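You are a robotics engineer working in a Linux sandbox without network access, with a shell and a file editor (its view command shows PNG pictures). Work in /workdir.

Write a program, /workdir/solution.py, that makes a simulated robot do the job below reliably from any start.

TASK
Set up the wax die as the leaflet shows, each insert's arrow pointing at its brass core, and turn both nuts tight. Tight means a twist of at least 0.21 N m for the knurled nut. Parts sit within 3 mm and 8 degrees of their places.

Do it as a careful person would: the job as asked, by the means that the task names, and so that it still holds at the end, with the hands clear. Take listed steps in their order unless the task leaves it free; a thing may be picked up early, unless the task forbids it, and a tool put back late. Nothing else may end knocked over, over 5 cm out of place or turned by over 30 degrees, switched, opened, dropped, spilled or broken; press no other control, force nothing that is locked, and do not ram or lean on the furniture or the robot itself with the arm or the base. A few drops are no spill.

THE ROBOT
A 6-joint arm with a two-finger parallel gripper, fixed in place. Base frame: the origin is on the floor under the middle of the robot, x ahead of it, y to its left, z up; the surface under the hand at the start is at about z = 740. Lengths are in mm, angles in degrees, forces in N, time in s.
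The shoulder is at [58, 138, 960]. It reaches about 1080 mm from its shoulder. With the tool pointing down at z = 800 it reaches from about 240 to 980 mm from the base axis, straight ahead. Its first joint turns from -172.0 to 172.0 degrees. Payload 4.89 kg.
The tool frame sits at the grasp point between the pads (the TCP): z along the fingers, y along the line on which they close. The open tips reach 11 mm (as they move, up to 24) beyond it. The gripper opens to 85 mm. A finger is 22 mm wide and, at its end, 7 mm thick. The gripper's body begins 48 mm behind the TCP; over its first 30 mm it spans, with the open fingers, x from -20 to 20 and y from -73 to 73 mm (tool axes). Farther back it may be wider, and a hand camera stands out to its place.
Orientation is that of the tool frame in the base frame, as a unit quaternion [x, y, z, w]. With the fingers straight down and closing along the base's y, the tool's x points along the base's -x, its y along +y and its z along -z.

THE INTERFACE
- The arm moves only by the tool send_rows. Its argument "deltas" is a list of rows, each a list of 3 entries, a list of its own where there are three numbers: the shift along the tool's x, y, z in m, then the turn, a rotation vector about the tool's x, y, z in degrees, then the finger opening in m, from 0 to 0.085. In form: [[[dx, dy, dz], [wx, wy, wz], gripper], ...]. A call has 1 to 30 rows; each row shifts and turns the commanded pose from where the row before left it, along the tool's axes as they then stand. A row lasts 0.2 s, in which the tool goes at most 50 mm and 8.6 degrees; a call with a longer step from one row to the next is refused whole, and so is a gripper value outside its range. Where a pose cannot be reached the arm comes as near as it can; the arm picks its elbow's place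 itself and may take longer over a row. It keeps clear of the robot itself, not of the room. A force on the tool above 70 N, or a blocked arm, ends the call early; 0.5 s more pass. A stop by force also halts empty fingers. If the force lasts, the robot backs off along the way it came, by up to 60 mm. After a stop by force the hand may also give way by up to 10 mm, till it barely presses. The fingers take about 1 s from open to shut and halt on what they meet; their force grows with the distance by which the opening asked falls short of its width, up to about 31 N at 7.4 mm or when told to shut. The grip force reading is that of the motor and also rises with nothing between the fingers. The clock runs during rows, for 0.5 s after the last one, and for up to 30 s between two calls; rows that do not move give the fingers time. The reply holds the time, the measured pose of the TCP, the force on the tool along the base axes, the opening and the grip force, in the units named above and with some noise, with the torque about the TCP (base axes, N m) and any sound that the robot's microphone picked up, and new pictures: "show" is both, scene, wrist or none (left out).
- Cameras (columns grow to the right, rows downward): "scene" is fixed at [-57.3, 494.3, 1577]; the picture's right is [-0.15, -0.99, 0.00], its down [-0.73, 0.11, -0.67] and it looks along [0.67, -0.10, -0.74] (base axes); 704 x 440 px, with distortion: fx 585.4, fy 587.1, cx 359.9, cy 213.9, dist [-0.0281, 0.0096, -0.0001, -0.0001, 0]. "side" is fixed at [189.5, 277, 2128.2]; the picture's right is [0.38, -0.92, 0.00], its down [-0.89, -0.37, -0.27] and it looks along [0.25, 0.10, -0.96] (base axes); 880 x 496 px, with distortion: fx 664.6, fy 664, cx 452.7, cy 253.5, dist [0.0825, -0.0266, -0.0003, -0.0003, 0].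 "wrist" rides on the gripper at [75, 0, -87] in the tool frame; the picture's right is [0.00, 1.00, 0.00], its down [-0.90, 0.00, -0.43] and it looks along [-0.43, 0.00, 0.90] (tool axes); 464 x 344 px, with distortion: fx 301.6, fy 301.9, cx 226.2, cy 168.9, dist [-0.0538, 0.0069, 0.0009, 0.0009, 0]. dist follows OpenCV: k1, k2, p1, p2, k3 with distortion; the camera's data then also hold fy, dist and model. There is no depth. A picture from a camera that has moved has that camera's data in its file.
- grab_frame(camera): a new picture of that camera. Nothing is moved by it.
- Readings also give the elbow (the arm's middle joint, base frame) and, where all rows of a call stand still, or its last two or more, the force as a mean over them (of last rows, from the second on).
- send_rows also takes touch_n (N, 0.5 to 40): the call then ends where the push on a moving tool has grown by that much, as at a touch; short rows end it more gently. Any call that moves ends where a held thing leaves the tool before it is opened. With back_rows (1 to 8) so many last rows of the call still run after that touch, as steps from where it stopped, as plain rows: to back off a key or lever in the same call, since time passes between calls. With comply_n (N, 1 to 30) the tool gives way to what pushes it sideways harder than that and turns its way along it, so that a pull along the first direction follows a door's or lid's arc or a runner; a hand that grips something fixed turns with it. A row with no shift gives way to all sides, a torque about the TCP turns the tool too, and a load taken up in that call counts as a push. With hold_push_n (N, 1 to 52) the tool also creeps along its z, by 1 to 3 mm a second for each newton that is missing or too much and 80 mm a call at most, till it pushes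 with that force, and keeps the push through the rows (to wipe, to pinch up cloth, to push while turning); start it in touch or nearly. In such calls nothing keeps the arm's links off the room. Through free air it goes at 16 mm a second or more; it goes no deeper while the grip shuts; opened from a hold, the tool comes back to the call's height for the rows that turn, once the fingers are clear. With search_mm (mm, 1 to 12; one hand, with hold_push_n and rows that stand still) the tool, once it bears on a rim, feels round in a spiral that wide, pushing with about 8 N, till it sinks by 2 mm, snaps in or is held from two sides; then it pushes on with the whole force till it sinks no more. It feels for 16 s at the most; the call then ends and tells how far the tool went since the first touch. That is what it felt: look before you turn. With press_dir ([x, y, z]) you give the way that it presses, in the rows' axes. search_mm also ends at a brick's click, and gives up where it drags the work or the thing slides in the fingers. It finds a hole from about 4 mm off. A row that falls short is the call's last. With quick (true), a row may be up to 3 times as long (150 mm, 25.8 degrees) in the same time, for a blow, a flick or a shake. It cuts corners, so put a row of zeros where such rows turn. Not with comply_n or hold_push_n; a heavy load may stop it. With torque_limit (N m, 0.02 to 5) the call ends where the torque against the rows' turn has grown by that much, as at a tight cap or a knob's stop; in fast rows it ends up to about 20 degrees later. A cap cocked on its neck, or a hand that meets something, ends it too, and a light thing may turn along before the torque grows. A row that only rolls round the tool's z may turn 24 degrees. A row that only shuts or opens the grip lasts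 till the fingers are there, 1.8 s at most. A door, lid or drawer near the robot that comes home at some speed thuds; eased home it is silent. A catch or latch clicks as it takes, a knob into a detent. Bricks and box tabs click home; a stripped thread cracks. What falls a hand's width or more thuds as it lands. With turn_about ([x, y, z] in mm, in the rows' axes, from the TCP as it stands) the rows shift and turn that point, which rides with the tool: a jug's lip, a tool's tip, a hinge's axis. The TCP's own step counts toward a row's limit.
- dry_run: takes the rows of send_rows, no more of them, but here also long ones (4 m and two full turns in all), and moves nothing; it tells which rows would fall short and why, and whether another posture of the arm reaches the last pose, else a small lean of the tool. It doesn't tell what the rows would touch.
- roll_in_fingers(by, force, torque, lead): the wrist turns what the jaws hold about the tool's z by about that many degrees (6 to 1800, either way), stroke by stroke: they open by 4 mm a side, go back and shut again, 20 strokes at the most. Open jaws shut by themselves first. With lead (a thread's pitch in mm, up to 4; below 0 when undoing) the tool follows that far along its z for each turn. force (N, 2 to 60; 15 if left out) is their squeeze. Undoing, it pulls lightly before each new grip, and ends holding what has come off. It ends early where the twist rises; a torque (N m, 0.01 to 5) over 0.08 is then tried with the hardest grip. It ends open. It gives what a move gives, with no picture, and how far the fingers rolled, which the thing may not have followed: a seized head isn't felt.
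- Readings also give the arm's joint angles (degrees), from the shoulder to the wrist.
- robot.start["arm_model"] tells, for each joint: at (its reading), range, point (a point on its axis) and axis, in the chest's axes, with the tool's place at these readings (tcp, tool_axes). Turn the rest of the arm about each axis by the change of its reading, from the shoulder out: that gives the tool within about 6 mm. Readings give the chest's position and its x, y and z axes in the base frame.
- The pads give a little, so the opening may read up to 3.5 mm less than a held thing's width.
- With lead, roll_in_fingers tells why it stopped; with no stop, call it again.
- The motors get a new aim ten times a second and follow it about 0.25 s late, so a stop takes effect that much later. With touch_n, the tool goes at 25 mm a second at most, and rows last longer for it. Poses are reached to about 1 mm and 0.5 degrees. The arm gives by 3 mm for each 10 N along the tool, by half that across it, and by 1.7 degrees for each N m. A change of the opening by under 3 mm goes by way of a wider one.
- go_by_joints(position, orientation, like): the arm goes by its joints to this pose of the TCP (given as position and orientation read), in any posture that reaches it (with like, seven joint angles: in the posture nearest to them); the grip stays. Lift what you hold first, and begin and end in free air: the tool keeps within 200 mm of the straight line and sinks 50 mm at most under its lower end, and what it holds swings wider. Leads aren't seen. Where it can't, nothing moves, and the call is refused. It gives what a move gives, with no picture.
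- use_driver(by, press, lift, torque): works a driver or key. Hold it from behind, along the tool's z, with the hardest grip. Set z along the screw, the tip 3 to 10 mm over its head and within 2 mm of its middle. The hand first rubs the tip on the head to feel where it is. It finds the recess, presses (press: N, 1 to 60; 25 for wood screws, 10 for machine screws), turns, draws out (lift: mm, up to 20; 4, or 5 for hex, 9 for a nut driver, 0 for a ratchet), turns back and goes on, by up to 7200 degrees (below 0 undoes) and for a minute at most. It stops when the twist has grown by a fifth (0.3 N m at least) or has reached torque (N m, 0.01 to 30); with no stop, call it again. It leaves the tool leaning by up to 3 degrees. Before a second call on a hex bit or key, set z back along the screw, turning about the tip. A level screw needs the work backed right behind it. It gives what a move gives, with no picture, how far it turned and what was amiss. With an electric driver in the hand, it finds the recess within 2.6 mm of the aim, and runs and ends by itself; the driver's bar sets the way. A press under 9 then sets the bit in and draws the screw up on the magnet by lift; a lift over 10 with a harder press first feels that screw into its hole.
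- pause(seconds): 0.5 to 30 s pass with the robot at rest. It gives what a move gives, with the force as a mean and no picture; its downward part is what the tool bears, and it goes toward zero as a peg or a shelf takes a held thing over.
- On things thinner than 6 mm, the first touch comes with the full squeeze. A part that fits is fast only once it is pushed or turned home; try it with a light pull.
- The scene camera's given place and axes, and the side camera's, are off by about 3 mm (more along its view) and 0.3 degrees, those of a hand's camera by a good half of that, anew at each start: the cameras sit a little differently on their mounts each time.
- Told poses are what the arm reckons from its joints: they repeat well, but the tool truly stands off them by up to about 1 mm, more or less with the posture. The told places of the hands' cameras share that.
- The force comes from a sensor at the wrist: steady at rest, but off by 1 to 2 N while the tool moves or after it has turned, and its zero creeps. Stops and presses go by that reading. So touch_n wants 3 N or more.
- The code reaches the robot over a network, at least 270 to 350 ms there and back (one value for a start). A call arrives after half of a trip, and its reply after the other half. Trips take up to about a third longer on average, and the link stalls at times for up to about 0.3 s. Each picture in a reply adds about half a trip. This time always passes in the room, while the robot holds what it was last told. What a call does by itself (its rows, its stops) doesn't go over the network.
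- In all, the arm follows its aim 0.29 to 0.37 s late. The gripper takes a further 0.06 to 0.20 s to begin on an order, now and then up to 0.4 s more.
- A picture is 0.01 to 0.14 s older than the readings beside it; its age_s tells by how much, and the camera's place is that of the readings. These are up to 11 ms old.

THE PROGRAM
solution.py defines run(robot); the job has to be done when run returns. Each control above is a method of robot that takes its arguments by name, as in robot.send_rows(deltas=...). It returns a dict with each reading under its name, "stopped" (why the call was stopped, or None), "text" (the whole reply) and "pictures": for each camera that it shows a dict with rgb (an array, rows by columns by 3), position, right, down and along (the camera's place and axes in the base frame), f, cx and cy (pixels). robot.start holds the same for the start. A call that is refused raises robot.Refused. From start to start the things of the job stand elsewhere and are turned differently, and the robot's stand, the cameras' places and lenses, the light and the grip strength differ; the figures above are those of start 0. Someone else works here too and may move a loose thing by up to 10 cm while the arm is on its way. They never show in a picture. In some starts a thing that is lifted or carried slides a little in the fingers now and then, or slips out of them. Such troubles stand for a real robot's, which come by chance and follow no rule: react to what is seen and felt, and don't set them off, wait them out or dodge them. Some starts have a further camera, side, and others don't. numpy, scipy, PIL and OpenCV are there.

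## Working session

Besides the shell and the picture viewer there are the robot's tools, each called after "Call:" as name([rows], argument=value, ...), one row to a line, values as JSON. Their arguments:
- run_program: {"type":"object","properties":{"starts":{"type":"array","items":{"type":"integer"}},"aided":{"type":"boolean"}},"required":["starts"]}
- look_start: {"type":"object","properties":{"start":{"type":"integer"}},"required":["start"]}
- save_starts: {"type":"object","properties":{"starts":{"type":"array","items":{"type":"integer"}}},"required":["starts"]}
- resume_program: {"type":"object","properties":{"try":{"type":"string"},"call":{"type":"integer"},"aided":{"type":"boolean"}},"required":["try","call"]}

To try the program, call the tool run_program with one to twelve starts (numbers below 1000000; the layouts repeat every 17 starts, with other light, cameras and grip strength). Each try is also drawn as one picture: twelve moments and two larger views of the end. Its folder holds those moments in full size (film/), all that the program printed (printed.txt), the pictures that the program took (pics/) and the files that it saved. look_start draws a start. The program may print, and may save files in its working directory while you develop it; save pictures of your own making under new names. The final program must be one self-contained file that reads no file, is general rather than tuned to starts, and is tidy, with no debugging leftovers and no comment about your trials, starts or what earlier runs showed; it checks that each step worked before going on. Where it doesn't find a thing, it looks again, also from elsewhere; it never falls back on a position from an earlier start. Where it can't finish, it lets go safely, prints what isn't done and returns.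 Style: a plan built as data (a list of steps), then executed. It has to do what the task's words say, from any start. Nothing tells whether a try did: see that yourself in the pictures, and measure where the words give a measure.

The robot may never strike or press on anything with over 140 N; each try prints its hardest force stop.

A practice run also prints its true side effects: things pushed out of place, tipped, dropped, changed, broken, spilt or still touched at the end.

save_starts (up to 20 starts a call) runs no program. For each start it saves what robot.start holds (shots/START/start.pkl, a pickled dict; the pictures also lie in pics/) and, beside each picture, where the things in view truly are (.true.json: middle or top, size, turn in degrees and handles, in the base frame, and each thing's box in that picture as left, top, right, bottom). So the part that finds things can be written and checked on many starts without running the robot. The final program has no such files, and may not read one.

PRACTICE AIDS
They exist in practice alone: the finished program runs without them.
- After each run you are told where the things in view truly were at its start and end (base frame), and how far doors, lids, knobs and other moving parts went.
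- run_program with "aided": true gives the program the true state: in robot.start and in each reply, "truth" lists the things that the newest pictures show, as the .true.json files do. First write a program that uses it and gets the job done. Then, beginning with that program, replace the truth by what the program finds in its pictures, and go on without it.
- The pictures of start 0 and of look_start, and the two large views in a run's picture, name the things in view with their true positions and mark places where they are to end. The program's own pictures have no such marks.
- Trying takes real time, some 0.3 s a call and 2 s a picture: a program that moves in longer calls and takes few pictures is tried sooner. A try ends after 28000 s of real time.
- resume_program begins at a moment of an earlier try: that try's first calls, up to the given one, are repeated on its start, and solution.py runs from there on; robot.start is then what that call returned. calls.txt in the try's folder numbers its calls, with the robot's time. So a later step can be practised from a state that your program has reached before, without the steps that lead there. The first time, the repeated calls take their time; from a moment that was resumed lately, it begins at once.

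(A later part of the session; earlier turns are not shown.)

Call:
run_program(starts=[1,3,4,5,6,7,8,9,10,13,15,16], aided=true)

```text
start 1: the program ran to its end; ended at 1574 s after 472 calls; force stops 0; side effects: none; picture: runs/010_start1/film.png
truly, at the start (base frame, mm): ring core middle [541.0, 605.0, 757.0], turned -71.0 degrees; guide dowel middle [369.0, 302.0, 756.0], turned -3.0 degrees; head insert middle [400.0, 539.0, 756.0], turned 100.0 degrees; ring core middle [621.0, 472.0, 757.0], turned 79.0 degrees; guide dowel middle [431.0, 633.0, 756.0], turned -127.0 degrees; head insert middle [691.0, 430.0, 756.0], turned 149.0 degrees; upper die half middle [537.0, 274.0, 748.0], turned -48.0 degrees; nozzle bush middle [718.0, 392.0, 752.0], turned -65.0 degrees; knurled nut middle [723.0, -29.0, 748.0], turned 51.0 degrees; knurled nut middle [745.0, 204.0, 748.0], turned -19.0 degrees; cast oval ring middle [263.0, 593.0, 746.0], turned -86.0 degrees; cast ribbed ring middle [292.0, 538.0, 744.0], turned -132.0 degrees; cast signet ring middle [335.0, 580.0, 743.0], turned 14.0 degrees; broken ring middle [306.0, 636.0, 744.0], turned 143.0 degrees; broken ring middle [252.0, 664.0, 744.0], turned 148.0 degrees; cast oval ring middle [376.0, 620.0, 746.0], turned -123.0 degrees
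truly, at the end (base frame, mm): ring core middle [637.0, 304.0, 773.0], turned 169.0 degrees; guide dowel middle [597.0, 367.0, 772.0], turned -108.0 degrees; head insert middle [650.0, 317.0, 772.0], turned -44.0 degrees; ring core middle [601.0, 340.0, 773.0], turned 74.0 degrees; guide dowel middle [641.0, 277.0, 772.0], turned -51.0 degrees; head insert middle [588.0, 327.0, 772.0], turned 135.0 degrees; upper die half middle [619.0, 322.0, 778.0], turned -45.0 degrees; nozzle bush middle [619.0, 322.0, 786.0], turned -140.0 degrees; knurled nut middle [667.0, 274.0, 794.0], turned 37.0 degrees; knurled nut middle [571.0, 370.0, 794.0], turned -55.0 degrees; parts block middle [481.0, 488.0, 749.0], turned -45.0 degrees
second ring core: a move was cut short (stopped in row 8: the held thing left the tool; the commanded pose is now the measured one)
second ring core: a move was cut short (stopped in row 8: the held thing left the tool; the commanded pose is now the measured one)
second ring core: a move was cut short (stopped in row 10: the held thing left the tool; the commanded pose is now the measured one)
second ring core: a move was cut short (stopped in row 8: the held thing left the tool; the commanded pose is now the measured one)
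upper die half: a move was cut short (stopped in row 9: the held thing left the tool; the commanded pose is now the measured one)
second knurled nut: a move was cut short (stopped in row 15: the held thing left the tool; the commanded pose is now the measured one)
The wax die is set up and both nuts are tight.
real 1883 cpu 295

start 3: the program ran to its end; ended at 1095 s after 295 calls; force stops 0; side effects: none; picture: runs/010_start3/film.png
truly, at the start (base frame, mm): ring core middle [626.0, 796.0, 757.0], turned -169.0 degrees; guide dowel middle [725.0, 325.0, 756.0], turned -157.0 degrees; head insert middle [553.0, 735.0, 756.0], turned -133.0 degrees; ring core middle [669.0, 678.0, 757.0], turned -70.0 degrees; guide dowel middle [850.0, 451.0, 756.0], turned -124.0 degrees; head insert middle [604.0, 552.0, 762.0], turned 43.0 degrees; upper die half middle [602.0, 258.0, 748.0], turned -141.0 degrees; nozzle bush middle [458.0, 615.0, 752.0], turned -165.0 degrees; knurled nut middle [844.0, 213.0, 748.0], turned -56.0 degrees; knurled nut middle [835.0, 288.0, 748.0], turned -17.0 degrees
truly, at the end (base frame, mm): ring core middle [743.0, 411.0, 773.0], turned -164.0 degrees; guide dowel middle [747.0, 384.0, 772.0], turned -83.0 degrees; head insert middle [755.0, 423.0, 772.0], turned -45.0 degrees; ring core middle [707.0, 446.0, 773.0], turned -65.0 degrees; guide dowel middle [703.0, 473.0, 772.0], turned -49.0 degrees; head insert middle [694.0, 433.0, 772.0], turned 135.0 degrees; upper die half middle [725.0, 428.0, 778.0], turned -45.0 degrees; nozzle bush middle [725.0, 428.0, 786.0], turned 129.0 degrees; knurled nut middle [773.0, 380.0, 794.0], turned -82.0 degrees; knurled nut middle [677.0, 476.0, 794.0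], turned -54.0 degrees; parts block middle [568.0, 555.0, 749.0], turned -47.0 degrees
The wax die is set up and both nuts are tight.
real 1462 cpu 134

start 4: the program ran to its end; ended at 1246 s after 344 calls; force stops 0; side effects: none; picture: runs/010_start4/film.png
truly, at the start (base frame, mm): ring core middle [629.0, 676.0, 757.0], turned -93.0 degrees; guide dowel middle [734.0, 611.0, 756.0], turned -162.0 degrees; head insert middle [496.0, 627.0, 762.0], turned 41.0 degrees; ring core middle [722.0, 542.0, 757.0], turned -127.0 degrees; guide dowel middle [558.0, 762.0, 756.0], turned -38.0 degrees; head insert middle [624.0, 535.0, 764.0], turned -14.0 degrees; upper die half middle [626.0, 257.0, 748.0], turned 110.0 degrees; nozzle bush middle [646.0, 441.0, 760.0], turned 170.0 degrees; knurled nut middle [964.0, 274.0, 748.0], turned -173.0 degrees; knurled nut middle [864.0, 356.0, 748.0], turned 95.0 degrees; cast ribbed ring middle [363.0, 679.0, 744.0], turned -132.0 degrees; cast oval ring middle [334.0, 734.0, 746.0], turned -86.0 degrees; parts block middle [496.0, 591.0, 749.0], turned -49.0 degrees; cast signet ring middle [405.0, 722.0, 743.0], turned 14.0 degrees; broken ring middle [376.0, 778.0, 744.0], turned 143.0 degrees; broken ring middle [322.0, 805.0, 744.0], turned 148.0 degrees
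truly, at the end (base frame, mm): ring core middle [672.0, 480.0, 773.0], turned -98.0 degrees; guide dowel middle [667.0, 507.0, 772.0], turned 94.0 degrees; head insert middle [658.0, 468.0, 772.0], turned 135.0 degrees; ring core middle [707.0, 445.0, 773.0], turned -131.0 degrees; guide dowel middle [711.0, 418.0, 772.0], turned 38.0 degrees; head insert middle [720.0, 458.0, 772.0], turned -45.0 degrees; upper die half middle [688.0, 463.0, 778.0], turned -45.0 degrees; nozzle bush middle [688.0, 463.0, 786.0], turned 87.0 degrees; knurled nut middle [738.0, 415.0, 794.0], turned 150.0 degrees; knurled nut middle [641.0, 511.0, 794.0], turned 60.0 degrees; parts block middle [496.0, 591.0, 749.0], turned -49.0 degrees
The wax die is set up and both nuts are tight.
real 1671 cpu 162

start 5: the program ran to its end; ended at 1173 s after 253 calls; force stops 0; side effects: none; picture: runs/010_start5/film.png
truly, at the start (base frame, mm): ring core middle [451.0, 759.0, 757.0], turned 87.0 degrees; guide dowel middle [514.0, 350.0, 756.0], turned -147.0 degrees; head insert middle [530.0, 428.0, 756.0], turned -119.0 degrees; ring core middle [613.0, 600.0, 757.0], turned -86.0 degrees; guide dowel middle [543.0, 524.0, 764.0], turned 86.0 degrees; head insert middle [643.0, 579.0, 756.0], turned 23.0 degrees; upper die half middle [827.0, 211.0, 748.0], turned 43.0 degrees; nozzle bush middle [429.0, 403.0, 752.0], turned -61.0 degrees; knurled nut middle [636.0, 309.0, 748.0], turned -163.0 degrees; knurled nut middle [885.0, 361.0, 748.0], turned -159.0 degrees; parts block middle [481.0, 629.0, 749.0], turned -45.0 degrees; cast ribbed ring middle [292.0, 679.0, 744.0], turned -132.0 degrees
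truly, at the end (base frame, mm): ring core middle [637.0, 446.0, 773.0], turned 83.0 degrees; guide dowel middle [597.0, 508.0, 772.0], turned -72.0 degrees; head insert middle [649.0, 458.0, 772.0], turned -45.0 degrees; ring core middle [601.0, 481.0, 773.0], turned -41.0 degrees; guide dowel middle [641.0, 419.0, 772.0], turned -109.0 degrees; head insert middle [588.0, 468.0, 772.0], turned 135.0 degrees; upper die half middle [619.0, 463.0, 778.0], turned -45.0 degrees; nozzle bush middle [619.0, 462.0, 786.0], turned -146.0 degrees; knurled nut middle [571.0, 511.0, 794.0], turned 168.0 degrees; knurled nut middle [667.0, 415.0, 794.0], turned 165.0 degrees; parts block middle [481.0, 629.0, 749.0], turned -45.0 degrees
The wax die is set up and both nuts are tight.
real 1522 cpu 106

start 6: the program ran to its end; ended at 1528 s after 328 calls; force stops 0; side effects: none; picture: runs/010_start6/film.png
truly, at the start (base frame, mm): ring core middle [633.0, 635.0, 763.0], turned -43.0 degrees; guide dowel middle [699.0, 370.0, 756.0], turned 177.0 degrees; head insert middle [687.0, 675.0, 756.0], turned 173.0 degrees; ring core middle [760.0, 506.0, 757.0], turned 90.0 degrees; guide dowel middle [670.0, 740.0, 756.0], turned 163.0 degrees; head insert middle [620.0, 452.0, 756.0], turned -139.0 degrees; upper die half middle [959.0, 169.0, 748.0], turned -144.0 degrees; nozzle bush middle [716.0, 263.0, 752.0], turned 179.0 degrees; knurled nut middle [860.0, 196.0, 748.0], turned 27.0 degrees; knurled nut middle [915.0, 305.0, 748.0], turned 66.0 degrees
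truly, at the end (base frame, mm): ring core middle [743.0, 410.0, 773.0], turned -48.0 degrees; guide dowel middle [739.0, 437.0, 772.0], turned 109.0 degrees; head insert middle [791.0, 388.0, 772.0], turned -45.0 degrees; ring core middle [778.0, 375.0, 773.0], turned 86.0 degrees; guide dowel middle [782.0, 348.0, 772.0], turned -112.0 degrees; head insert middle [730.0, 397.0, 772.0], turned 135.0 degrees; upper die half middle [760.0, 393.0, 778.0], turned -45.0 degrees; nozzle bush middle [760.0, 393.0, 786.0], turned 104.0 degrees; knurled nut middle [808.0, 344.0, 794.0], turned -6.0 degrees; knurled nut middle [712.0, 441.0, 794.0], turned 27.0 degrees; parts block middle [599.0, 560.0, 749.0], turned -43.0 degrees
The wax die is set up and both nuts are tight.
real 1872 cpu 125

start 7: the program ran to its end; ended at 1193 s after 304 calls; force stops 0; side effects: none; picture: runs/010_start7/film.png
truly, at the start (base frame, mm): ring core middle [559.0, 537.0, 757.0], turned 63.0 degrees; guide dowel middle [579.0, 524.0, 744.0], turned -17.0 degrees; head insert middle [558.0, 615.0, 756.0], turned -152.0 degrees; ring core middle [597.0, 591.0, 757.0], turned 127.0 degrees; guide dowel middle [562.0, 478.0, 764.0], turned 18.0 degrees; head insert middle [425.0, 515.0, 762.0], turned 44.0 degrees; upper die half middle [491.0, 249.0, 748.0], turned -3.0 degrees; nozzle bush middle [518.0, 687.0, 752.0], turned 44.0 degrees; knurled nut middle [760.0, 203.0, 748.0], turned -86.0 degrees; knurled nut middle [916.0, 292.0, 748.0], turned 39.0 degrees; parts block middle [389.0, 518.0, 749.0], turned -46.0 degrees; cast ribbed ring middle [292.0, 608.0, 744.0], turned -132.0 degrees; cast signet ring middle [335.0, 651.0, 743.0], turned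 14.0 degrees; cast oval ring middle [263.0, 664.0, 746.0], turned -86.0 degrees
truly, at the end (base frame, mm): ring core middle [601.0, 410.0, 773.0], turned 68.0 degrees; guide dowel middle [641.0, 348.0, 772.0], turned 38.0 degrees; head insert middle [649.0, 388.0, 772.0], turned -45.0 degrees; ring core middle [636.0, 375.0, 773.0], turned 121.0 degrees; guide dowel middle [597.0, 437.0, 772.0], turned 13.0 degrees; head insert middle [588.0, 397.0, 772.0], turned 135.0 degrees; upper die half middle [618.0, 392.0, 778.0], turned -45.0 degrees; nozzle bush middle [619.0, 392.0, 786.0], turned -21.0 degrees; knurled nut middle [667.0, 344.0, 794.0], turned -159.0 degrees; knurled nut middle [571.0, 441.0, 794.0], turned 15.0 degrees; parts block middle [389.0, 518.0, 749.0], turned -46.0 degrees
second knurled nut: a move was cut short (stopped in row 7: the held thing left the tool; the commanded pose is now the measured one)
A knurled nut isn't where it was; looking round
The wax die is set up and both nuts are tight.
real 1647 cpu 175

start 8: the program ran to its end; ended at 1039 s after 290 calls; force stops 0; side effects: none; picture: runs/010_start8/film.png
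truly, at the start (base frame, mm): ring core middle [595.0, 628.0, 757.0], turned -47.0 degrees; guide dowel middle [746.0, 400.0, 764.0], turned -25.0 degrees; head insert middle [527.0, 401.0, 756.0], turned -160.0 degrees; ring core middle [690.0, 540.0, 763.0], turned -42.0 degrees; guide dowel middle [756.0, 435.0, 756.0], turned 65.0 degrees; head insert middle [655.0, 500.0, 762.0], turned 48.0 degrees; upper die half middle [773.0, 130.0, 748.0], turned 0.0 degrees; nozzle bush middle [665.0, 400.0, 749.0], turned 9.0 degrees; knurled nut middle [843.0, 20.0, 748.0], turned -115.0 degrees; knurled nut middle [947.0, 193.0, 748.0], turned 119.0 degrees
truly, at the end (base frame, mm): ring core middle [778.0, 304.0, 773.0], turned -42.0 degrees; guide dowel middle [782.0, 278.0, 772.0], turned -130.0 degrees; head insert middle [791.0, 317.0, 772.0], turned -45.0 degrees; ring core middle [743.0, 340.0, 773.0], turned -46.0 degrees; guide dowel middle [738.0, 366.0, 772.0], turned 140.0 degrees; head insert middle [730.0, 327.0, 772.0], turned 135.0 degrees; upper die half middle [760.0, 322.0, 778.0], turned 135.0 degrees; nozzle bush middle [761.0, 322.0, 786.0], turned -18.0 degrees; knurled nut middle [808.0, 274.0, 794.0], turned -149.0 degrees; knurled nut middle [712.0, 370.0, 794.0], turned 86.0 degrees; parts block middle [619.0, 500.0, 749.0], turned -42.0 degrees
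The wax die is set up and both nuts are tight.
real 1397 cpu 120

start 9: the program ran to its end; ended at 1127 s after 312 calls; force stops 0; side effects: none; picture: runs/010_start9/film.png
truly, at the start (base frame, mm): ring core middle [537.0, 602.0, 757.0], turned -140.0 degrees; guide dowel middle [496.0, 420.0, 756.0], turned -129.0 degrees; head insert middle [469.0, 578.0, 756.0], turned -172.0 degrees; ring core middle [661.0, 560.0, 763.0], turned -45.0 degrees; guide dowel middle [590.0, 657.0, 756.0], turned -33.0 degrees; head insert middle [623.0, 521.0, 762.0], turned 45.0 degrees; upper die half middle [544.0, 251.0, 748.0], turned -17.0 degrees; nozzle bush middle [622.0, 600.0, 758.0], turned 111.0 degrees; knurled nut middle [777.0, 155.0, 748.0], turned -22.0 degrees; knurled nut middle [879.0, 358.0, 748.0], turned 19.0 degrees
truly, at the end (base frame, mm): ring core middle [742.0, 340.0, 773.0], turned -145.0 degrees; guide dowel middle [703.0, 402.0, 772.0], turned -54.0 degrees; head insert middle [755.0, 353.0, 772.0], turned -45.0 degrees; ring core middle [707.0, 375.0, 773.0], turned -50.0 degrees; guide dowel middle [746.0, 313.0, 772.0], turned 42.0 degrees; head insert middle [694.0, 362.0, 772.0], turned 135.0 degrees; upper die half middle [724.0, 358.0, 778.0], turned 135.0 degrees; nozzle bush middle [724.0, 358.0, 786.0], turned 35.0 degrees; knurled nut middle [773.0, 309.0, 794.0], turned -55.0 degrees; knurled nut middle [677.0, 405.0, 794.0], turned -15.0 degrees; parts block middle [587.0, 523.0, 749.0], turned -45.0 degrees
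first head insert: a move was cut short (stopped in row 9: the held thing left the tool; the commanded pose is now the measured one)
upper die half: the upper die half has moved
A upper die half isn't where it was; looking round
The wax die is set up and both nuts are tight.
real 1481 cpu 125

start 10: the program ran to its end; ended at 1395 s after 345 calls; force stops 0; side effects: none; picture: runs/010_start10/film.png
truly, at the start (base frame, mm): ring core middle [799.0, 694.0, 757.0], turned -37.0 degrees; guide dowel middle [648.0, 425.0, 756.0], turned -34.0 degrees; head insert middle [555.0, 582.0, 756.0], turned 68.0 degrees; ring core middle [794.0, 524.0, 757.0], turned 124.0 degrees; guide dowel middle [747.0, 215.0, 756.0], turned 42.0 degrees; head insert middle [803.0, 455.0, 756.0], turned 52.0 degrees; upper die half middle [618.0, 277.0, 748.0], turned -126.0 degrees; nozzle bush middle [843.0, 436.0, 752.0], turned -59.0 degrees; knurled nut middle [785.0, 25.0, 748.0], turned 143.0 degrees; knurled nut middle [1058.0, 122.0, 748.0], turned 153.0 degrees
truly, at the end (base frame, mm): ring core middle [813.0, 340.0, 773.0], turned -39.0 degrees; guide dowel middle [773.0, 402.0, 772.0], turned -139.0 degrees; head insert middle [826.0, 353.0, 772.0], turned -45.0 degrees; ring core middle [778.0, 375.0, 773.0], turned 119.0 degrees; guide dowel middle [817.0, 313.0, 772.0], turned 117.0 degrees; head insert middle [765.0, 362.0, 772.0], turned 135.0 degrees; upper die half middle [795.0, 357.0, 778.0], turned -45.0 degrees; nozzle bush middle [796.0, 357.0, 786.0], turned -143.0 degrees; knurled nut middle [747.0, 405.0, 794.0], turned 120.0 degrees; knurled nut middle [843.0, 309.0, 794.0], turned 108.0 degrees; parts block middle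 [657.0, 524.0, 749.0], turned -45.0 degrees
second ring core: the ring core has moved
A ring core isn't where it was; looking round
second knurled nut: a move was cut short (stopped in row 8: the held thing left the tool; the commanded pose is now the measured one)
The wax die is set up and both nuts are tight.
real 1680 cpu 165

start 13: the program ran to its end; ended at 1706 s after 324 calls; force stops 0; side effects: none; picture: runs/010_start13/film.png
truly, at the start (base frame, mm): ring core middle [623.0, 668.0, 763.0], turned -45.0 degrees; guide dowel middle [740.0, 610.0, 756.0], turned -16.0 degrees; head insert middle [504.0, 645.0, 756.0], turned 144.0 degrees; ring core middle [745.0, 547.0, 757.0], turned 70.0 degrees; guide dowel middle [526.0, 461.0, 756.0], turned 71.0 degrees; head insert middle [608.0, 338.0, 756.0], turned 122.0 degrees; upper die half middle [851.0, 462.0, 748.0], turned 142.0 degrees; nozzle bush middle [558.0, 695.0, 752.0], turned -97.0 degrees; knurled nut middle [819.0, 226.0, 748.0], turned -132.0 degrees; knurled nut middle [984.0, 298.0, 748.0], turned -119.0 degrees; parts block middle [587.0, 594.0, 749.0], turned -45.0 degrees; cast ribbed ring middle [398.0, 644.0, 744.0], turned -132.0 degrees
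truly, at the end (base frame, mm): ring core middle [707.0, 445.0, 773.0], turned -50.0 degrees; guide dowel middle [747.0, 383.0, 772.0], turned 70.0 degrees; head insert middle [755.0, 423.0, 772.0], turned -45.0 degrees; ring core middle [743.0, 410.0, 773.0], turned 65.0 degrees; guide dowel middle [703.0, 473.0, 772.0], turned -35.0 degrees; head insert middle [695.0, 433.0, 772.0], turned 135.0 degrees; upper die half middle [725.0, 428.0, 778.0], turned -45.0 degrees; nozzle bush middle [725.0, 428.0, 786.0], turned -162.0 degrees; knurled nut middle [677.0, 476.0, 794.0], turned -170.0 degrees; knurled nut middle [773.0, 380.0, 794.0], turned -147.0 degrees; parts block middle [587.0, 594.0, 749.0], turned -45.0 degrees
The wax die is set up and both nuts are tight.
real 1995 cpu 143

start 15: the program ran to its end; ended at 1066 s after 286 calls; force stops 0; side effects: none; picture: runs/010_start15/film.png
truly, at the start (base frame, mm): ring core middle [780.0, 665.0, 757.0], turned 110.0 degrees; guide dowel middle [476.0, 667.0, 756.0], turned 148.0 degrees; head insert middle [727.0, 759.0, 756.0], turned 41.0 degrees; ring core middle [724.0, 608.0, 757.0], turned 101.0 degrees; guide dowel middle [525.0, 446.0, 756.0], turned 164.0 degrees; head insert middle [638.0, 625.0, 762.0], turned 45.0 degrees; upper die half middle [598.0, 387.0, 748.0], turned -116.0 degrees; nozzle bush middle [839.0, 452.0, 760.0], turned 51.0 degrees; knurled nut middle [893.0, 307.0, 748.0], turned -91.0 degrees; knurled nut middle [925.0, 262.0, 748.0], turned -165.0 degrees
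truly, at the end (base frame, mm): ring core middle [777.0, 446.0, 773.0], turned 146.0 degrees; guide dowel middle [782.0, 419.0, 772.0], turned -137.0 degrees; head insert middle [791.0, 458.0, 772.0], turned -45.0 degrees; ring core middle [743.0, 481.0, 773.0], turned 97.0 degrees; guide dowel middle [738.0, 508.0, 772.0], turned -121.0 degrees; head insert middle [730.0, 468.0, 772.0], turned 135.0 degrees; upper die half middle [760.0, 463.0, 778.0], turned 135.0 degrees; nozzle bush middle [760.0, 463.0, 786.0], turned -24.0 degrees; knurled nut middle [808.0, 415.0, 794.0], turned -128.0 degrees; knurled nut middle [712.0, 512.0, 794.0], turned 139.0 degrees; parts block middle [602.0, 626.0, 749.0], turned -45.0 degrees
The wax die is set up and both nuts are tight.
real 1426 cpu 116

start 16: the program ran to its end; ended at 1093 s after 300 calls; force stops 0; side effects: none; picture: runs/010_start16/film.png
truly, at the start (base frame, mm): ring core middle [729.0, 691.0, 757.0], turned 40.0 degrees; guide dowel middle [477.0, 531.0, 756.0], turned 38.0 degrees; head insert middle [579.0, 615.0, 756.0], turned -140.0 degrees; ring core middle [699.0, 540.0, 763.0], turned -43.0 degrees; guide dowel middle [749.0, 462.0, 756.0], turned 142.0 degrees; head insert middle [662.0, 501.0, 762.0], turned 47.0 degrees; upper die half middle [907.0, 207.0, 748.0], turned 38.0 degrees; nozzle bush middle [822.0, 245.0, 760.0], turned 41.0 degrees; knurled nut middle [946.0, 38.0, 748.0], turned -83.0 degrees; knurled nut middle [1021.0, 213.0, 748.0], turned -149.0 degrees; cast ribbed ring middle [433.0, 538.0, 744.0], turned -132.0 degrees; cast signet ring middle [476.0, 580.0, 743.0], turned 14.0 degrees; cast oval ring middle [404.0, 593.0, 746.0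], turned -86.0 degrees; parts block middle [625.0, 502.0, 749.0], turned -43.0 degrees; cast oval ring middle [517.0, 620.0, 746.0], turned -123.0 degrees; broken ring middle [447.0, 636.0, 744.0], turned 143.0 degrees
truly, at the end (base frame, mm): ring core middle [778.0, 304.0, 773.0], turned 65.0 degrees; guide dowel middle [782.0, 277.0, 772.0], turned 113.0 degrees; head insert middle [791.0, 317.0, 772.0], turned -45.0 degrees; ring core middle [743.0, 340.0, 773.0], turned -38.0 degrees; guide dowel middle [739.0, 366.0, 772.0], turned 38.0 degrees; head insert middle [730.0, 326.0, 772.0], turned 135.0 degrees; upper die half middle [761.0, 321.0, 778.0], turned 135.0 degrees; nozzle bush middle [761.0, 321.0, 786.0], turned -124.0 degrees; knurled nut middle [712.0, 370.0, 794.0], turned -122.0 degrees; knurled nut middle [808.0, 274.0, 794.0], turned 172.0 degrees; parts block middle [625.0, 502.0, 749.0], turned -43.0 degrees
The wax die is set up and both nuts are tight.
real 1488 cpu 133
```

```bash
cd /workdir; awk '/STEP second ring core/,/STEP first head/' runs/010_start1/log.txt | sed 's/the commanded pose is now the measured one//' | cut -c1-215 | grep -v "o 85\.\|o 84\." | head -90
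```

```text
STEP second ring core #52 cpu 117
 inspect #56 core[547.2 610.9 747.9] t99.1 y-120.2 s0.53 -> core[541.7 605.4 757.2] t0.0 y-0.0 s0.75 TRUE-est [-0.7 -0.4 -0.2] t0 y-71.0
 pick yaw/lean 50.0 [ 0.  0. -0.] w20 o32 gap20.2 cost0.0 
     . #57 t164.0 send {} [541.4, 605.5, 825.5] F [-0.11, -0.45, 0.52] M [0.02, 0.01, -0.02] o 32.0 0.1 
    #59 t166.4 send {'touch_n': 6} [541.4, 605.6, 810.1] F [0.0, -0.2, 0.3] M [0.01, -0.01, 0.0] o 32.0 0.0 
    #60 t169.2 send {'touch_n': 5} [541.0, 605.6, 784.0] F [-0.2, 0.3, -0.1] M [-0.03, -0.03, 0.03] o 32.0 0.1 
     . #61 t171.4 send {} [541.1, 605.6, 784.2] F [0.3, -0.07, -0.3] M [0.01, 0.03, 0.03] o 19.1 32.2 
     . #62 t172.8 send {} [540.8, 605.9, 789.9] F [0.2, -0.7, -2.2] M [0.11, 0.05, -0.01] o 19.1 32.0 
    #63 t175.7 send {} [564.3, 532.0, 862.3] F [-0.2, 1.4, -1.1] M [-0.14, -0.01, -0.04] o 0.0 24.7 stopped in row 8: the held thing left the tool; 
PRINT second ring core: a move was cut short (stopped in row 8: the held thing left the tool; )
     . #64 t177.7 send {} [563.4, 534.7, 862.9] F [0.32, -0.28, -1.16] M [0.07, 0.02, 0.0] o 0.0 25.1 
 let go: foot in die [-189.16  112.41   48.83]
     . #65 t179.7 send {} [563.4, 534.7, 862.9] F [0.29, -0.15, -0.98] M [0.07, 0.05, -0.01] o 6.0 0.0 
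ROUND #71 ring core [564. 535. 836.] core[543.9 603.3 756.6] t0.0 y0.0 s0.72 TRUE [([544.0, 603.0, 757.0], 0), ([601.0, 340.0, 773.0], 0)]
 seated None TRUE-est [-35.8  35.5   0. ] t0 y74.0
 inspect #79 core[543.9 603.3 756.6] t0.0 y0.0 s0.72 -> core[544.5 603.  756.6] t0.0 y-0.0 s0.77 TRUE-est [-0.5 -0.   0.4] t0 y-68.0
 pick yaw/lean 50.0 [-0. -0.  0.] w20 o32 gap19.6 cost0.0 
     . #80 t220.2 send {} [544.6, 602.7, 824.2] F [-0.04, 0.16, -0.47] M [-0.04, -0.05, 0.01] o 32.4 0.0 
    #82 t222.4 send {'touch_n': 6} [544.8, 602.9, 809.9] F [0.9, -0.2, 0.5] M [0.03, 0.12, 0.0] o 32.4 0.2 
    #83 t225.2 send {'touch_n': 5} [544.9, 602.9, 784.0] F [0.3, -0.1, 0.1] M [0.0, 0.05, 0.01] o 32.4 0.1 
     . #84 t227.4 send {} [544.9, 602.9, 784.2] F [-0.01, 0.08, 0.22] M [-0.01, -0.01, 0.0] o 19.1 32.0 
     . #85 t228.8 send {} [544.6, 602.8, 789.1] F [0.3, 0.5, -1.9] M [-0.07, 0.03, -0.01] o 19.1 32.1 
    #86 t231.6 send {} [568.0, 531.4, 863.7] F [0.7, -0.5, -0.2] M [0.01, 0.05, -0.01] o 0.0 23.4 stopped in row 8: the held thing left the tool; 
PRINT second ring core: a move was cut short (stopped in row 8: the held thing left the tool; )
     . #87 t233.6 send {} [565.8, 534.3, 863.1] F [0.34, 0.17, -0.24] M [-0.04, 0.05, -0.01] o 0.0 24.0 
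 let go: foot in die [-187.08  113.6    48.44]
     . #88 t235.6 send {} [565.8, 534.3, 863.2] F [0.63, 0.16, -0.21] M [-0.02, 0.12, -0.01] o 6.0 0.0 
ROUND #94 ring core [566. 534. 836.] core[533.  616.  750.2] t93.9 y-45.4 s0.70 TRUE [([533.0, 616.0, 750.0], 90), ([601.0, 340.0, 773.0], 0)]
 seated None TRUE-est [-35.8  35.5   0. ] t0 y74.0
SURVEY 53s half[537.2 275.7 748.5] t0.1 y132.6 s0.81; nut[723.2 -28.4 748.3] t0.0 y0.0 s0.77; bush[718.1 392.7 752.5] t0.0 y-0.0 s0.76; dowel[369.5 302.4 756. ] t0.0 y0.0 s0.75; nut[745.4 204.1 748.1] t0.0 y-0.0 s0.
 inspect #122 core[532.3 617.3 749.5] t82.8 y145.9 s0.74 -> core[533.6 617.  749.2] t89.3 y135.7 s0.82 TRUE-est [-0.6 -1.   0.8] t90 y-134.0
 pick yaw/lean -43.0 [-28. -29.   0.] w20 o26 gap1.6 cost22.3 STAGE
     . #125 t354.6 send {} [523.3, 627.6, 810.7] F [0.58, 7.74, -5.98] M [-1.13, -0.31, -0.47] o 26.5 0.1 
    #127 t356.8 send {'touch_n': 6} [522.2, 628.0, 796.9] F [-0.7, -0.2, 0.1] M [0.04, -0.06, 0.05] o 26.5 0.0 
    #128 t359.6 send {'touch_n': 5} [522.6, 628.0, 771.5] F [0.3, 0.2, 0.6] M [0.01, 0.05, -0.04] o 26.5 0.0 
    #129 t363.8 send {'touch_n': 3} [522.7, 628.2, 765.4] F [0.7, -0.3, 0.0] M [-0.03, 0.0, -0.04] o 26.5 0.1 stopped in row 17: touch
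     . #130 t365.1 send {} [522.4, 628.2, 766.3] F [0.3, 0.1, -0.5] M [-0.04, 0.01, -0.05] o 26.5 0.1 
     . #131 t367.3 send {} [522.4, 628.2, 766.6] F [-0.34, -0.05, -0.41] M [-0.07, -0.1, 0.03] o 19.6 31.7 
     . #132 t368.7 send {} [522.6, 628.1, 771.9] F [0.1, -0.4, -1.8] M [-0.02, -0.05, -0.01] o 19.6 31.8 
     . #133 t375.5 send {} [631.1, 76.8, 794.2] F [-0.98, -9.32, 0.14] M [0.9, -0.27, -0.81] o 19.6 31.9 
 held #134 [-1.67 -0.04 23.12] change [-0.62 -0.04 -0.39] [-0.01 -0.62 -0.01] s0.54 TRUE-est [ 0.3 -0.   0. ] t1 y17.0
     . #135 t378.0 send {} [634.9, 78.7, 781.6] F [-0.1, -9.8, 0.2] M [0.88, -0.09, -0.92] o 19.6 31.8 
     . #136 t379.4 send {} [633.2, 77.1, 781.0] F [-0.6, -9.6, 0.1] M [0.87, -0.15, -0.87] o 19.6 32.1 
     . #137 t380.9 send {} [634.4, 77.2, 781.0] F [-1.1, -10.0, 0.6] M [0.93, -0.23, -0.87] o 19.6 31.7 
    #138 t384.7 send {'touch_n': 3} [634.3, 77.0, 773.0] F [-0.5, 0.9, -0.3] M [-0.14, 0.04, 0.11] o 19.1 31.6 stopped in row 15: touch
 let go: foot in die [ 180.67 -180.1   -29.97]
     . #139 t386.8 send {} [634.3, 77.0, 773.0] F [-0.17, 0.73, -0.61] M [-0.13, 0.07, 0.09] o 25.3 0.1 
     . #140 t390.2 send {} [634.1, 76.9, 842.2] F [0.5, 0.4, -0.8] M [-0.08, 0.1, -0.02] o 25.3 0.0 
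 inspect #144 core[620.9  67.  756.9] t0.1 y-143.4 s1.00 -> core[621.2  67.1 757. ] t0.0 y0.0 s0.74 TRUE-est [-0.2 -0.1  0. ] t0 y17.0
 pick yaw/lean 50.0 [-0. -0.  0.] w20 o32 gap20.0 cost0.0 
     . #145 t405.7 send {} [621.5, 67.2, 824.2] F [0.01, 1.85, 3.25] M [-0.28, -0.01, -0.02] o 32.4 0.0 
    #147 t407.9 send {'touch_n': 6} [621.8, 67.2, 810.1] F [0.0, -0.2, 0.6] M [0.04, 0.0, 0.0] o 32.4 0.0 
    #148 t410.7 send {'touch_n': 5} [621.6, 67.4, 784.2] F [-0.1, 0.3, -0.2] M [-0.05, -0.01, -0.01] o 32.4 0.0 
     . #149 t413.1 send {} [621.4, 67.4, 784.2] F [-0.18, 0.29, -0.19] M [-0.02, 0.06, -0.01] o 19.1 31.7 
     . #150 t414.6 send {} [621.6, 67.1, 789.9] F [0.1, 0.6, -1.4] M [-0.1, 0.02, -0.04] o 19.1 32.2 
    #151 t417.8 send {} [630.3, 212.9, 862.2] F [0.7, 1.4, -1.1] M [-0.16, 0.11, -0.01] o 0.0 25.1 stopped in row 10: the held thing left the tool; 
PRINT second ring core: a move was cut short (stopped in row 10: the held thing left the tool; )
     . #152 t419.8 send {} [631.1, 210.0, 862.4] F [0.07, 1.38, -0.89] M [-0.18, 0.06, -0.01] o 0.0 25.2 
 let go: foot in die [ 87.3  -71.87  48.21]
     . #153 t422.0 send {} [631.1, 210.0, 862.4] F [0.32, 1.23, -0.89] M [-0.13, 0.04, -0.02] o 6.0 0.1 
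ROUND #159 ring core [631. 210. 835.] core[640.9  67.1 749.3] t89.3 y146.0 s0.72 TRUE [([640.0, 67.0, 750.0], 90), ([601.0, 340.0, 773.0], 0)]
 seated None TRUE-est [-35.8  35.5   0. ] t0 y74.0
 inspect #169 core[640.9  67.1 749.3] t89.3 y146.0 s0.72 -> core[640.7  67.3 749.5] t90.8 y-33.9 s0.80 TRUE-est [-0.7 -0.3  0.5] t90 y52.0
 pick yaw/lean -38.0 [-25. -32.   0.] w20 o32 gap1.7 cost16.4 STAGE
     . #172 t484.1 send {} [628.5, 76.5, 812.4] F [0.59, 7.17, -5.15] M [-0.98, -0.33, -0.45] o 32.4 0.1 
    #174 t486.5 send {'touch_n': 6} [628.8, 76.6, 797.0] F [-0.3, 0.9, 0.2] M [-0.1, -0.02, -0.07] o 32.4 0.0 
    #175 t489.3 send {'touch_n': 5} [628.8, 76.7, 771.1] F [0.2, -0.1, -0.3] M [0.0, 0.01, -0.01] o 32.4 0.0 
    #176 t493.8 send {'touch_n': 3} [629.2, 77.2, 764.9] F [0.8, -0.9, 0.4] M [0.04, -0.02, 0.01] o 32.4 0.0 stopped in row 18: touch
     . #177 t495.0 send {} [629.1, 77.6, 766.1] F [0.1, -0.2, -0.4] M [-0.01, -0.02, 0.01] o 32.4 0.0 
     . #178 t497.2 send {} [629.2, 77.6, 766.2] F [-0.05, -0.23, -0.48] M [-0.01, -0.01, 0.0] o 19.1 32.2 
     . #179 t498.7 send {} [629.2, 77.5, 771.5] F [0.4, 0.0, -1.5] M [-0.02, 0.02, -0.02] o 19.1 31.5 
     . #180 t505.6 send {} [268.9, 393.4, 792.2] F [-0.41, -8.79, 0.24] M [0.9, -0.2, -0.77] o 19.1 32.4 
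 held #181 [-0.48  0.02 23.2 ] change [0.51 0.02 0.51] [ 0.   -1.46  0.01] s0.53 TRUE-est [ 1.1  0.5 -1.1] t179 y169.0
     . #182 t508.1 send {} [271.1, 395.7, 778.9] F [-0.5, -9.0, 0.3] M [0.8, -0.16, -0.74] o 19.1 31.7 
     . #183 t509.5 send {} [271.1, 395.7, 778.7] F [-1.5, -9.0, 0.7] M [0.84, -0.27, -0.68] o 19.1 31.9 
    #184 t512.8 send {'touch_n': 3} [271.1, 395.6, 773.3] F [0.7, 1.1, 0.2] M [-0.13, 0.09, 0.04] o 19.1 32.0 stopped in row 12: touch
 let go: foot in die [-299.92 -210.38  -28.19]
     . #185 t514.8 send {} [271.1, 395.6, 773.3] F [0.78, 0.97, -0.01] M [-0.07, 0.08, -0.01] o 25.3 0.1 
     . #186 t518.2 send {} [271.0, 395.5, 841.9] F [0.1, 0.2, -0.4] M [-0.06, 0.04, 0.01] o 25.3 0.1 
 inspect #190 core[257.8 383.4 758.7] t0.1 y-137.7 s1.00 -> core[258.3 383.7 756.9] t0.0 y0.0 s0.75 TRUE-est [-0.3  0.3  0.1] t180 y169.0
 pick yaw/lean 50.0 [ 0.  0. -0.] w20 o32 gap19.9 cost0.0 
     . #191 t534.0 send {} [258.2, 384.2, 824.6] F [1.32, 1.59, 3.75] M [-0.18, 0.16, 0.0] o 32.0 0.0 
    #193 t536.2 send {'touch_n': 6} [257.7, 384.2, 810.5] F [0.2, 0.5, -0.3] M [-0.07, 0.04, 0.01] o 32.0 0.1 
     . #194 t537.7 send {} [258.9, 384.2, 810.4] F [-0.4, 0.2, -0.8] M [-0.03, -0.07, -0.02] o 32.0 0.0 
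    #195 t540.5 send {'touch_n': 5} [258.9, 384.0, 784.0] F [0.3, 0.7, 0.5] M [-0.11, 0.05, 0.03] o 32.0 0.1 
     . #196 t542.9 send {} [258.9, 384.0, 784.2] F [0.57, 0.33, 1.18] M [-0.09, 0.16, 0.02] o 19.1 31.7 
     . #197 t544.3 send {} [258.8, 383.9, 789.4] F [0.4, -0.2, -1.4] M [0.04, 0.06, 0.0] o 19.1 32.1 
    #198 t547.1 send {} [351.1, 364.6, 863.2] F [0.3, -0.4, -0.7] M [0.05, 0.06, 0.02] o 0.0 25.0 stopped in row 8: the held thing left the tool; 
PRINT second ring core: a move was cut short (stopped in row 8: the held thing left the tool; )
     . #199 t549.2 send {} [348.5, 365.2, 863.0] F [0.38, 0.57, -0.81] M [-0.1, 0.08, 0.03] o 0.0 25.1 
```

```bash
cd /workdir && for d in runs/010_*; do echo -n "${d#runs/010_start}: "; grep ' roll ' $d/log.txt | sed -E 's/.*fingers rolled: ([-0-9]+)\.[0-9] \| strokes: ([0-9]+)/\1\/\2/; s/ \| stopped: the twist at the wrist rose to the torque asked for/T;/' | tr '\n' ' '; grep -m1 -A1 'held #' $d/log.txt | tail -1 | sed -E 's/.* o [0-9.]+ ([0-9.]+).*/grip \1/'; done; grep -h -i -o 'sound.*' runs/010_*/log.txt | sort | uniq -c
```

```text
1: 1060/7 900/6 200/4T; 1070/7 900/6 199/4T; grip 31.5
10: 1070/7 900/6 540/7 423/8T; 1070/7 900/6 457/8T; grip 21.1
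13: 1060/7 900/6 900/6 721/6 721/7 721/7 207/4T; 1070/7 900/6 591/9 901/8 721/7 389/6 0/2T; grip 22.3
15: 1060/7 900/6 228/4T; 1070/7 900/6 202/4T; grip 42.4
16: 1070/7 900/6 204/4T; 1080/7 900/6 204/4T; grip 36.0
3: 1060/7 900/6 202/4T; 1070/7 900/6 201/4T; grip 36.1
4: 1050/7 910/6 200/4T; 1060/7 900/6 388/7T; grip 29.0
5: 1050/7 900/6 627/8T; 1060/7 900/6 721/8 588/7 389/5T; grip 21.9
6: 1060/7 900/6 540/7 700/8 480/7 480/7 467/7 180/4T; 1070/7 900/6 483/6 337/8T; grip 19.4
7: 1060/7 900/6 554/8 0/2T; 1070/7 900/6 437/7T; grip 27.3
8: 1070/7 900/6 203/4T; 1080/7 900/6 181/5T; grip 27.2
9: 1060/7 900/6 350/7T; 1070/7 900/6 204/4T; grip 25.9
```

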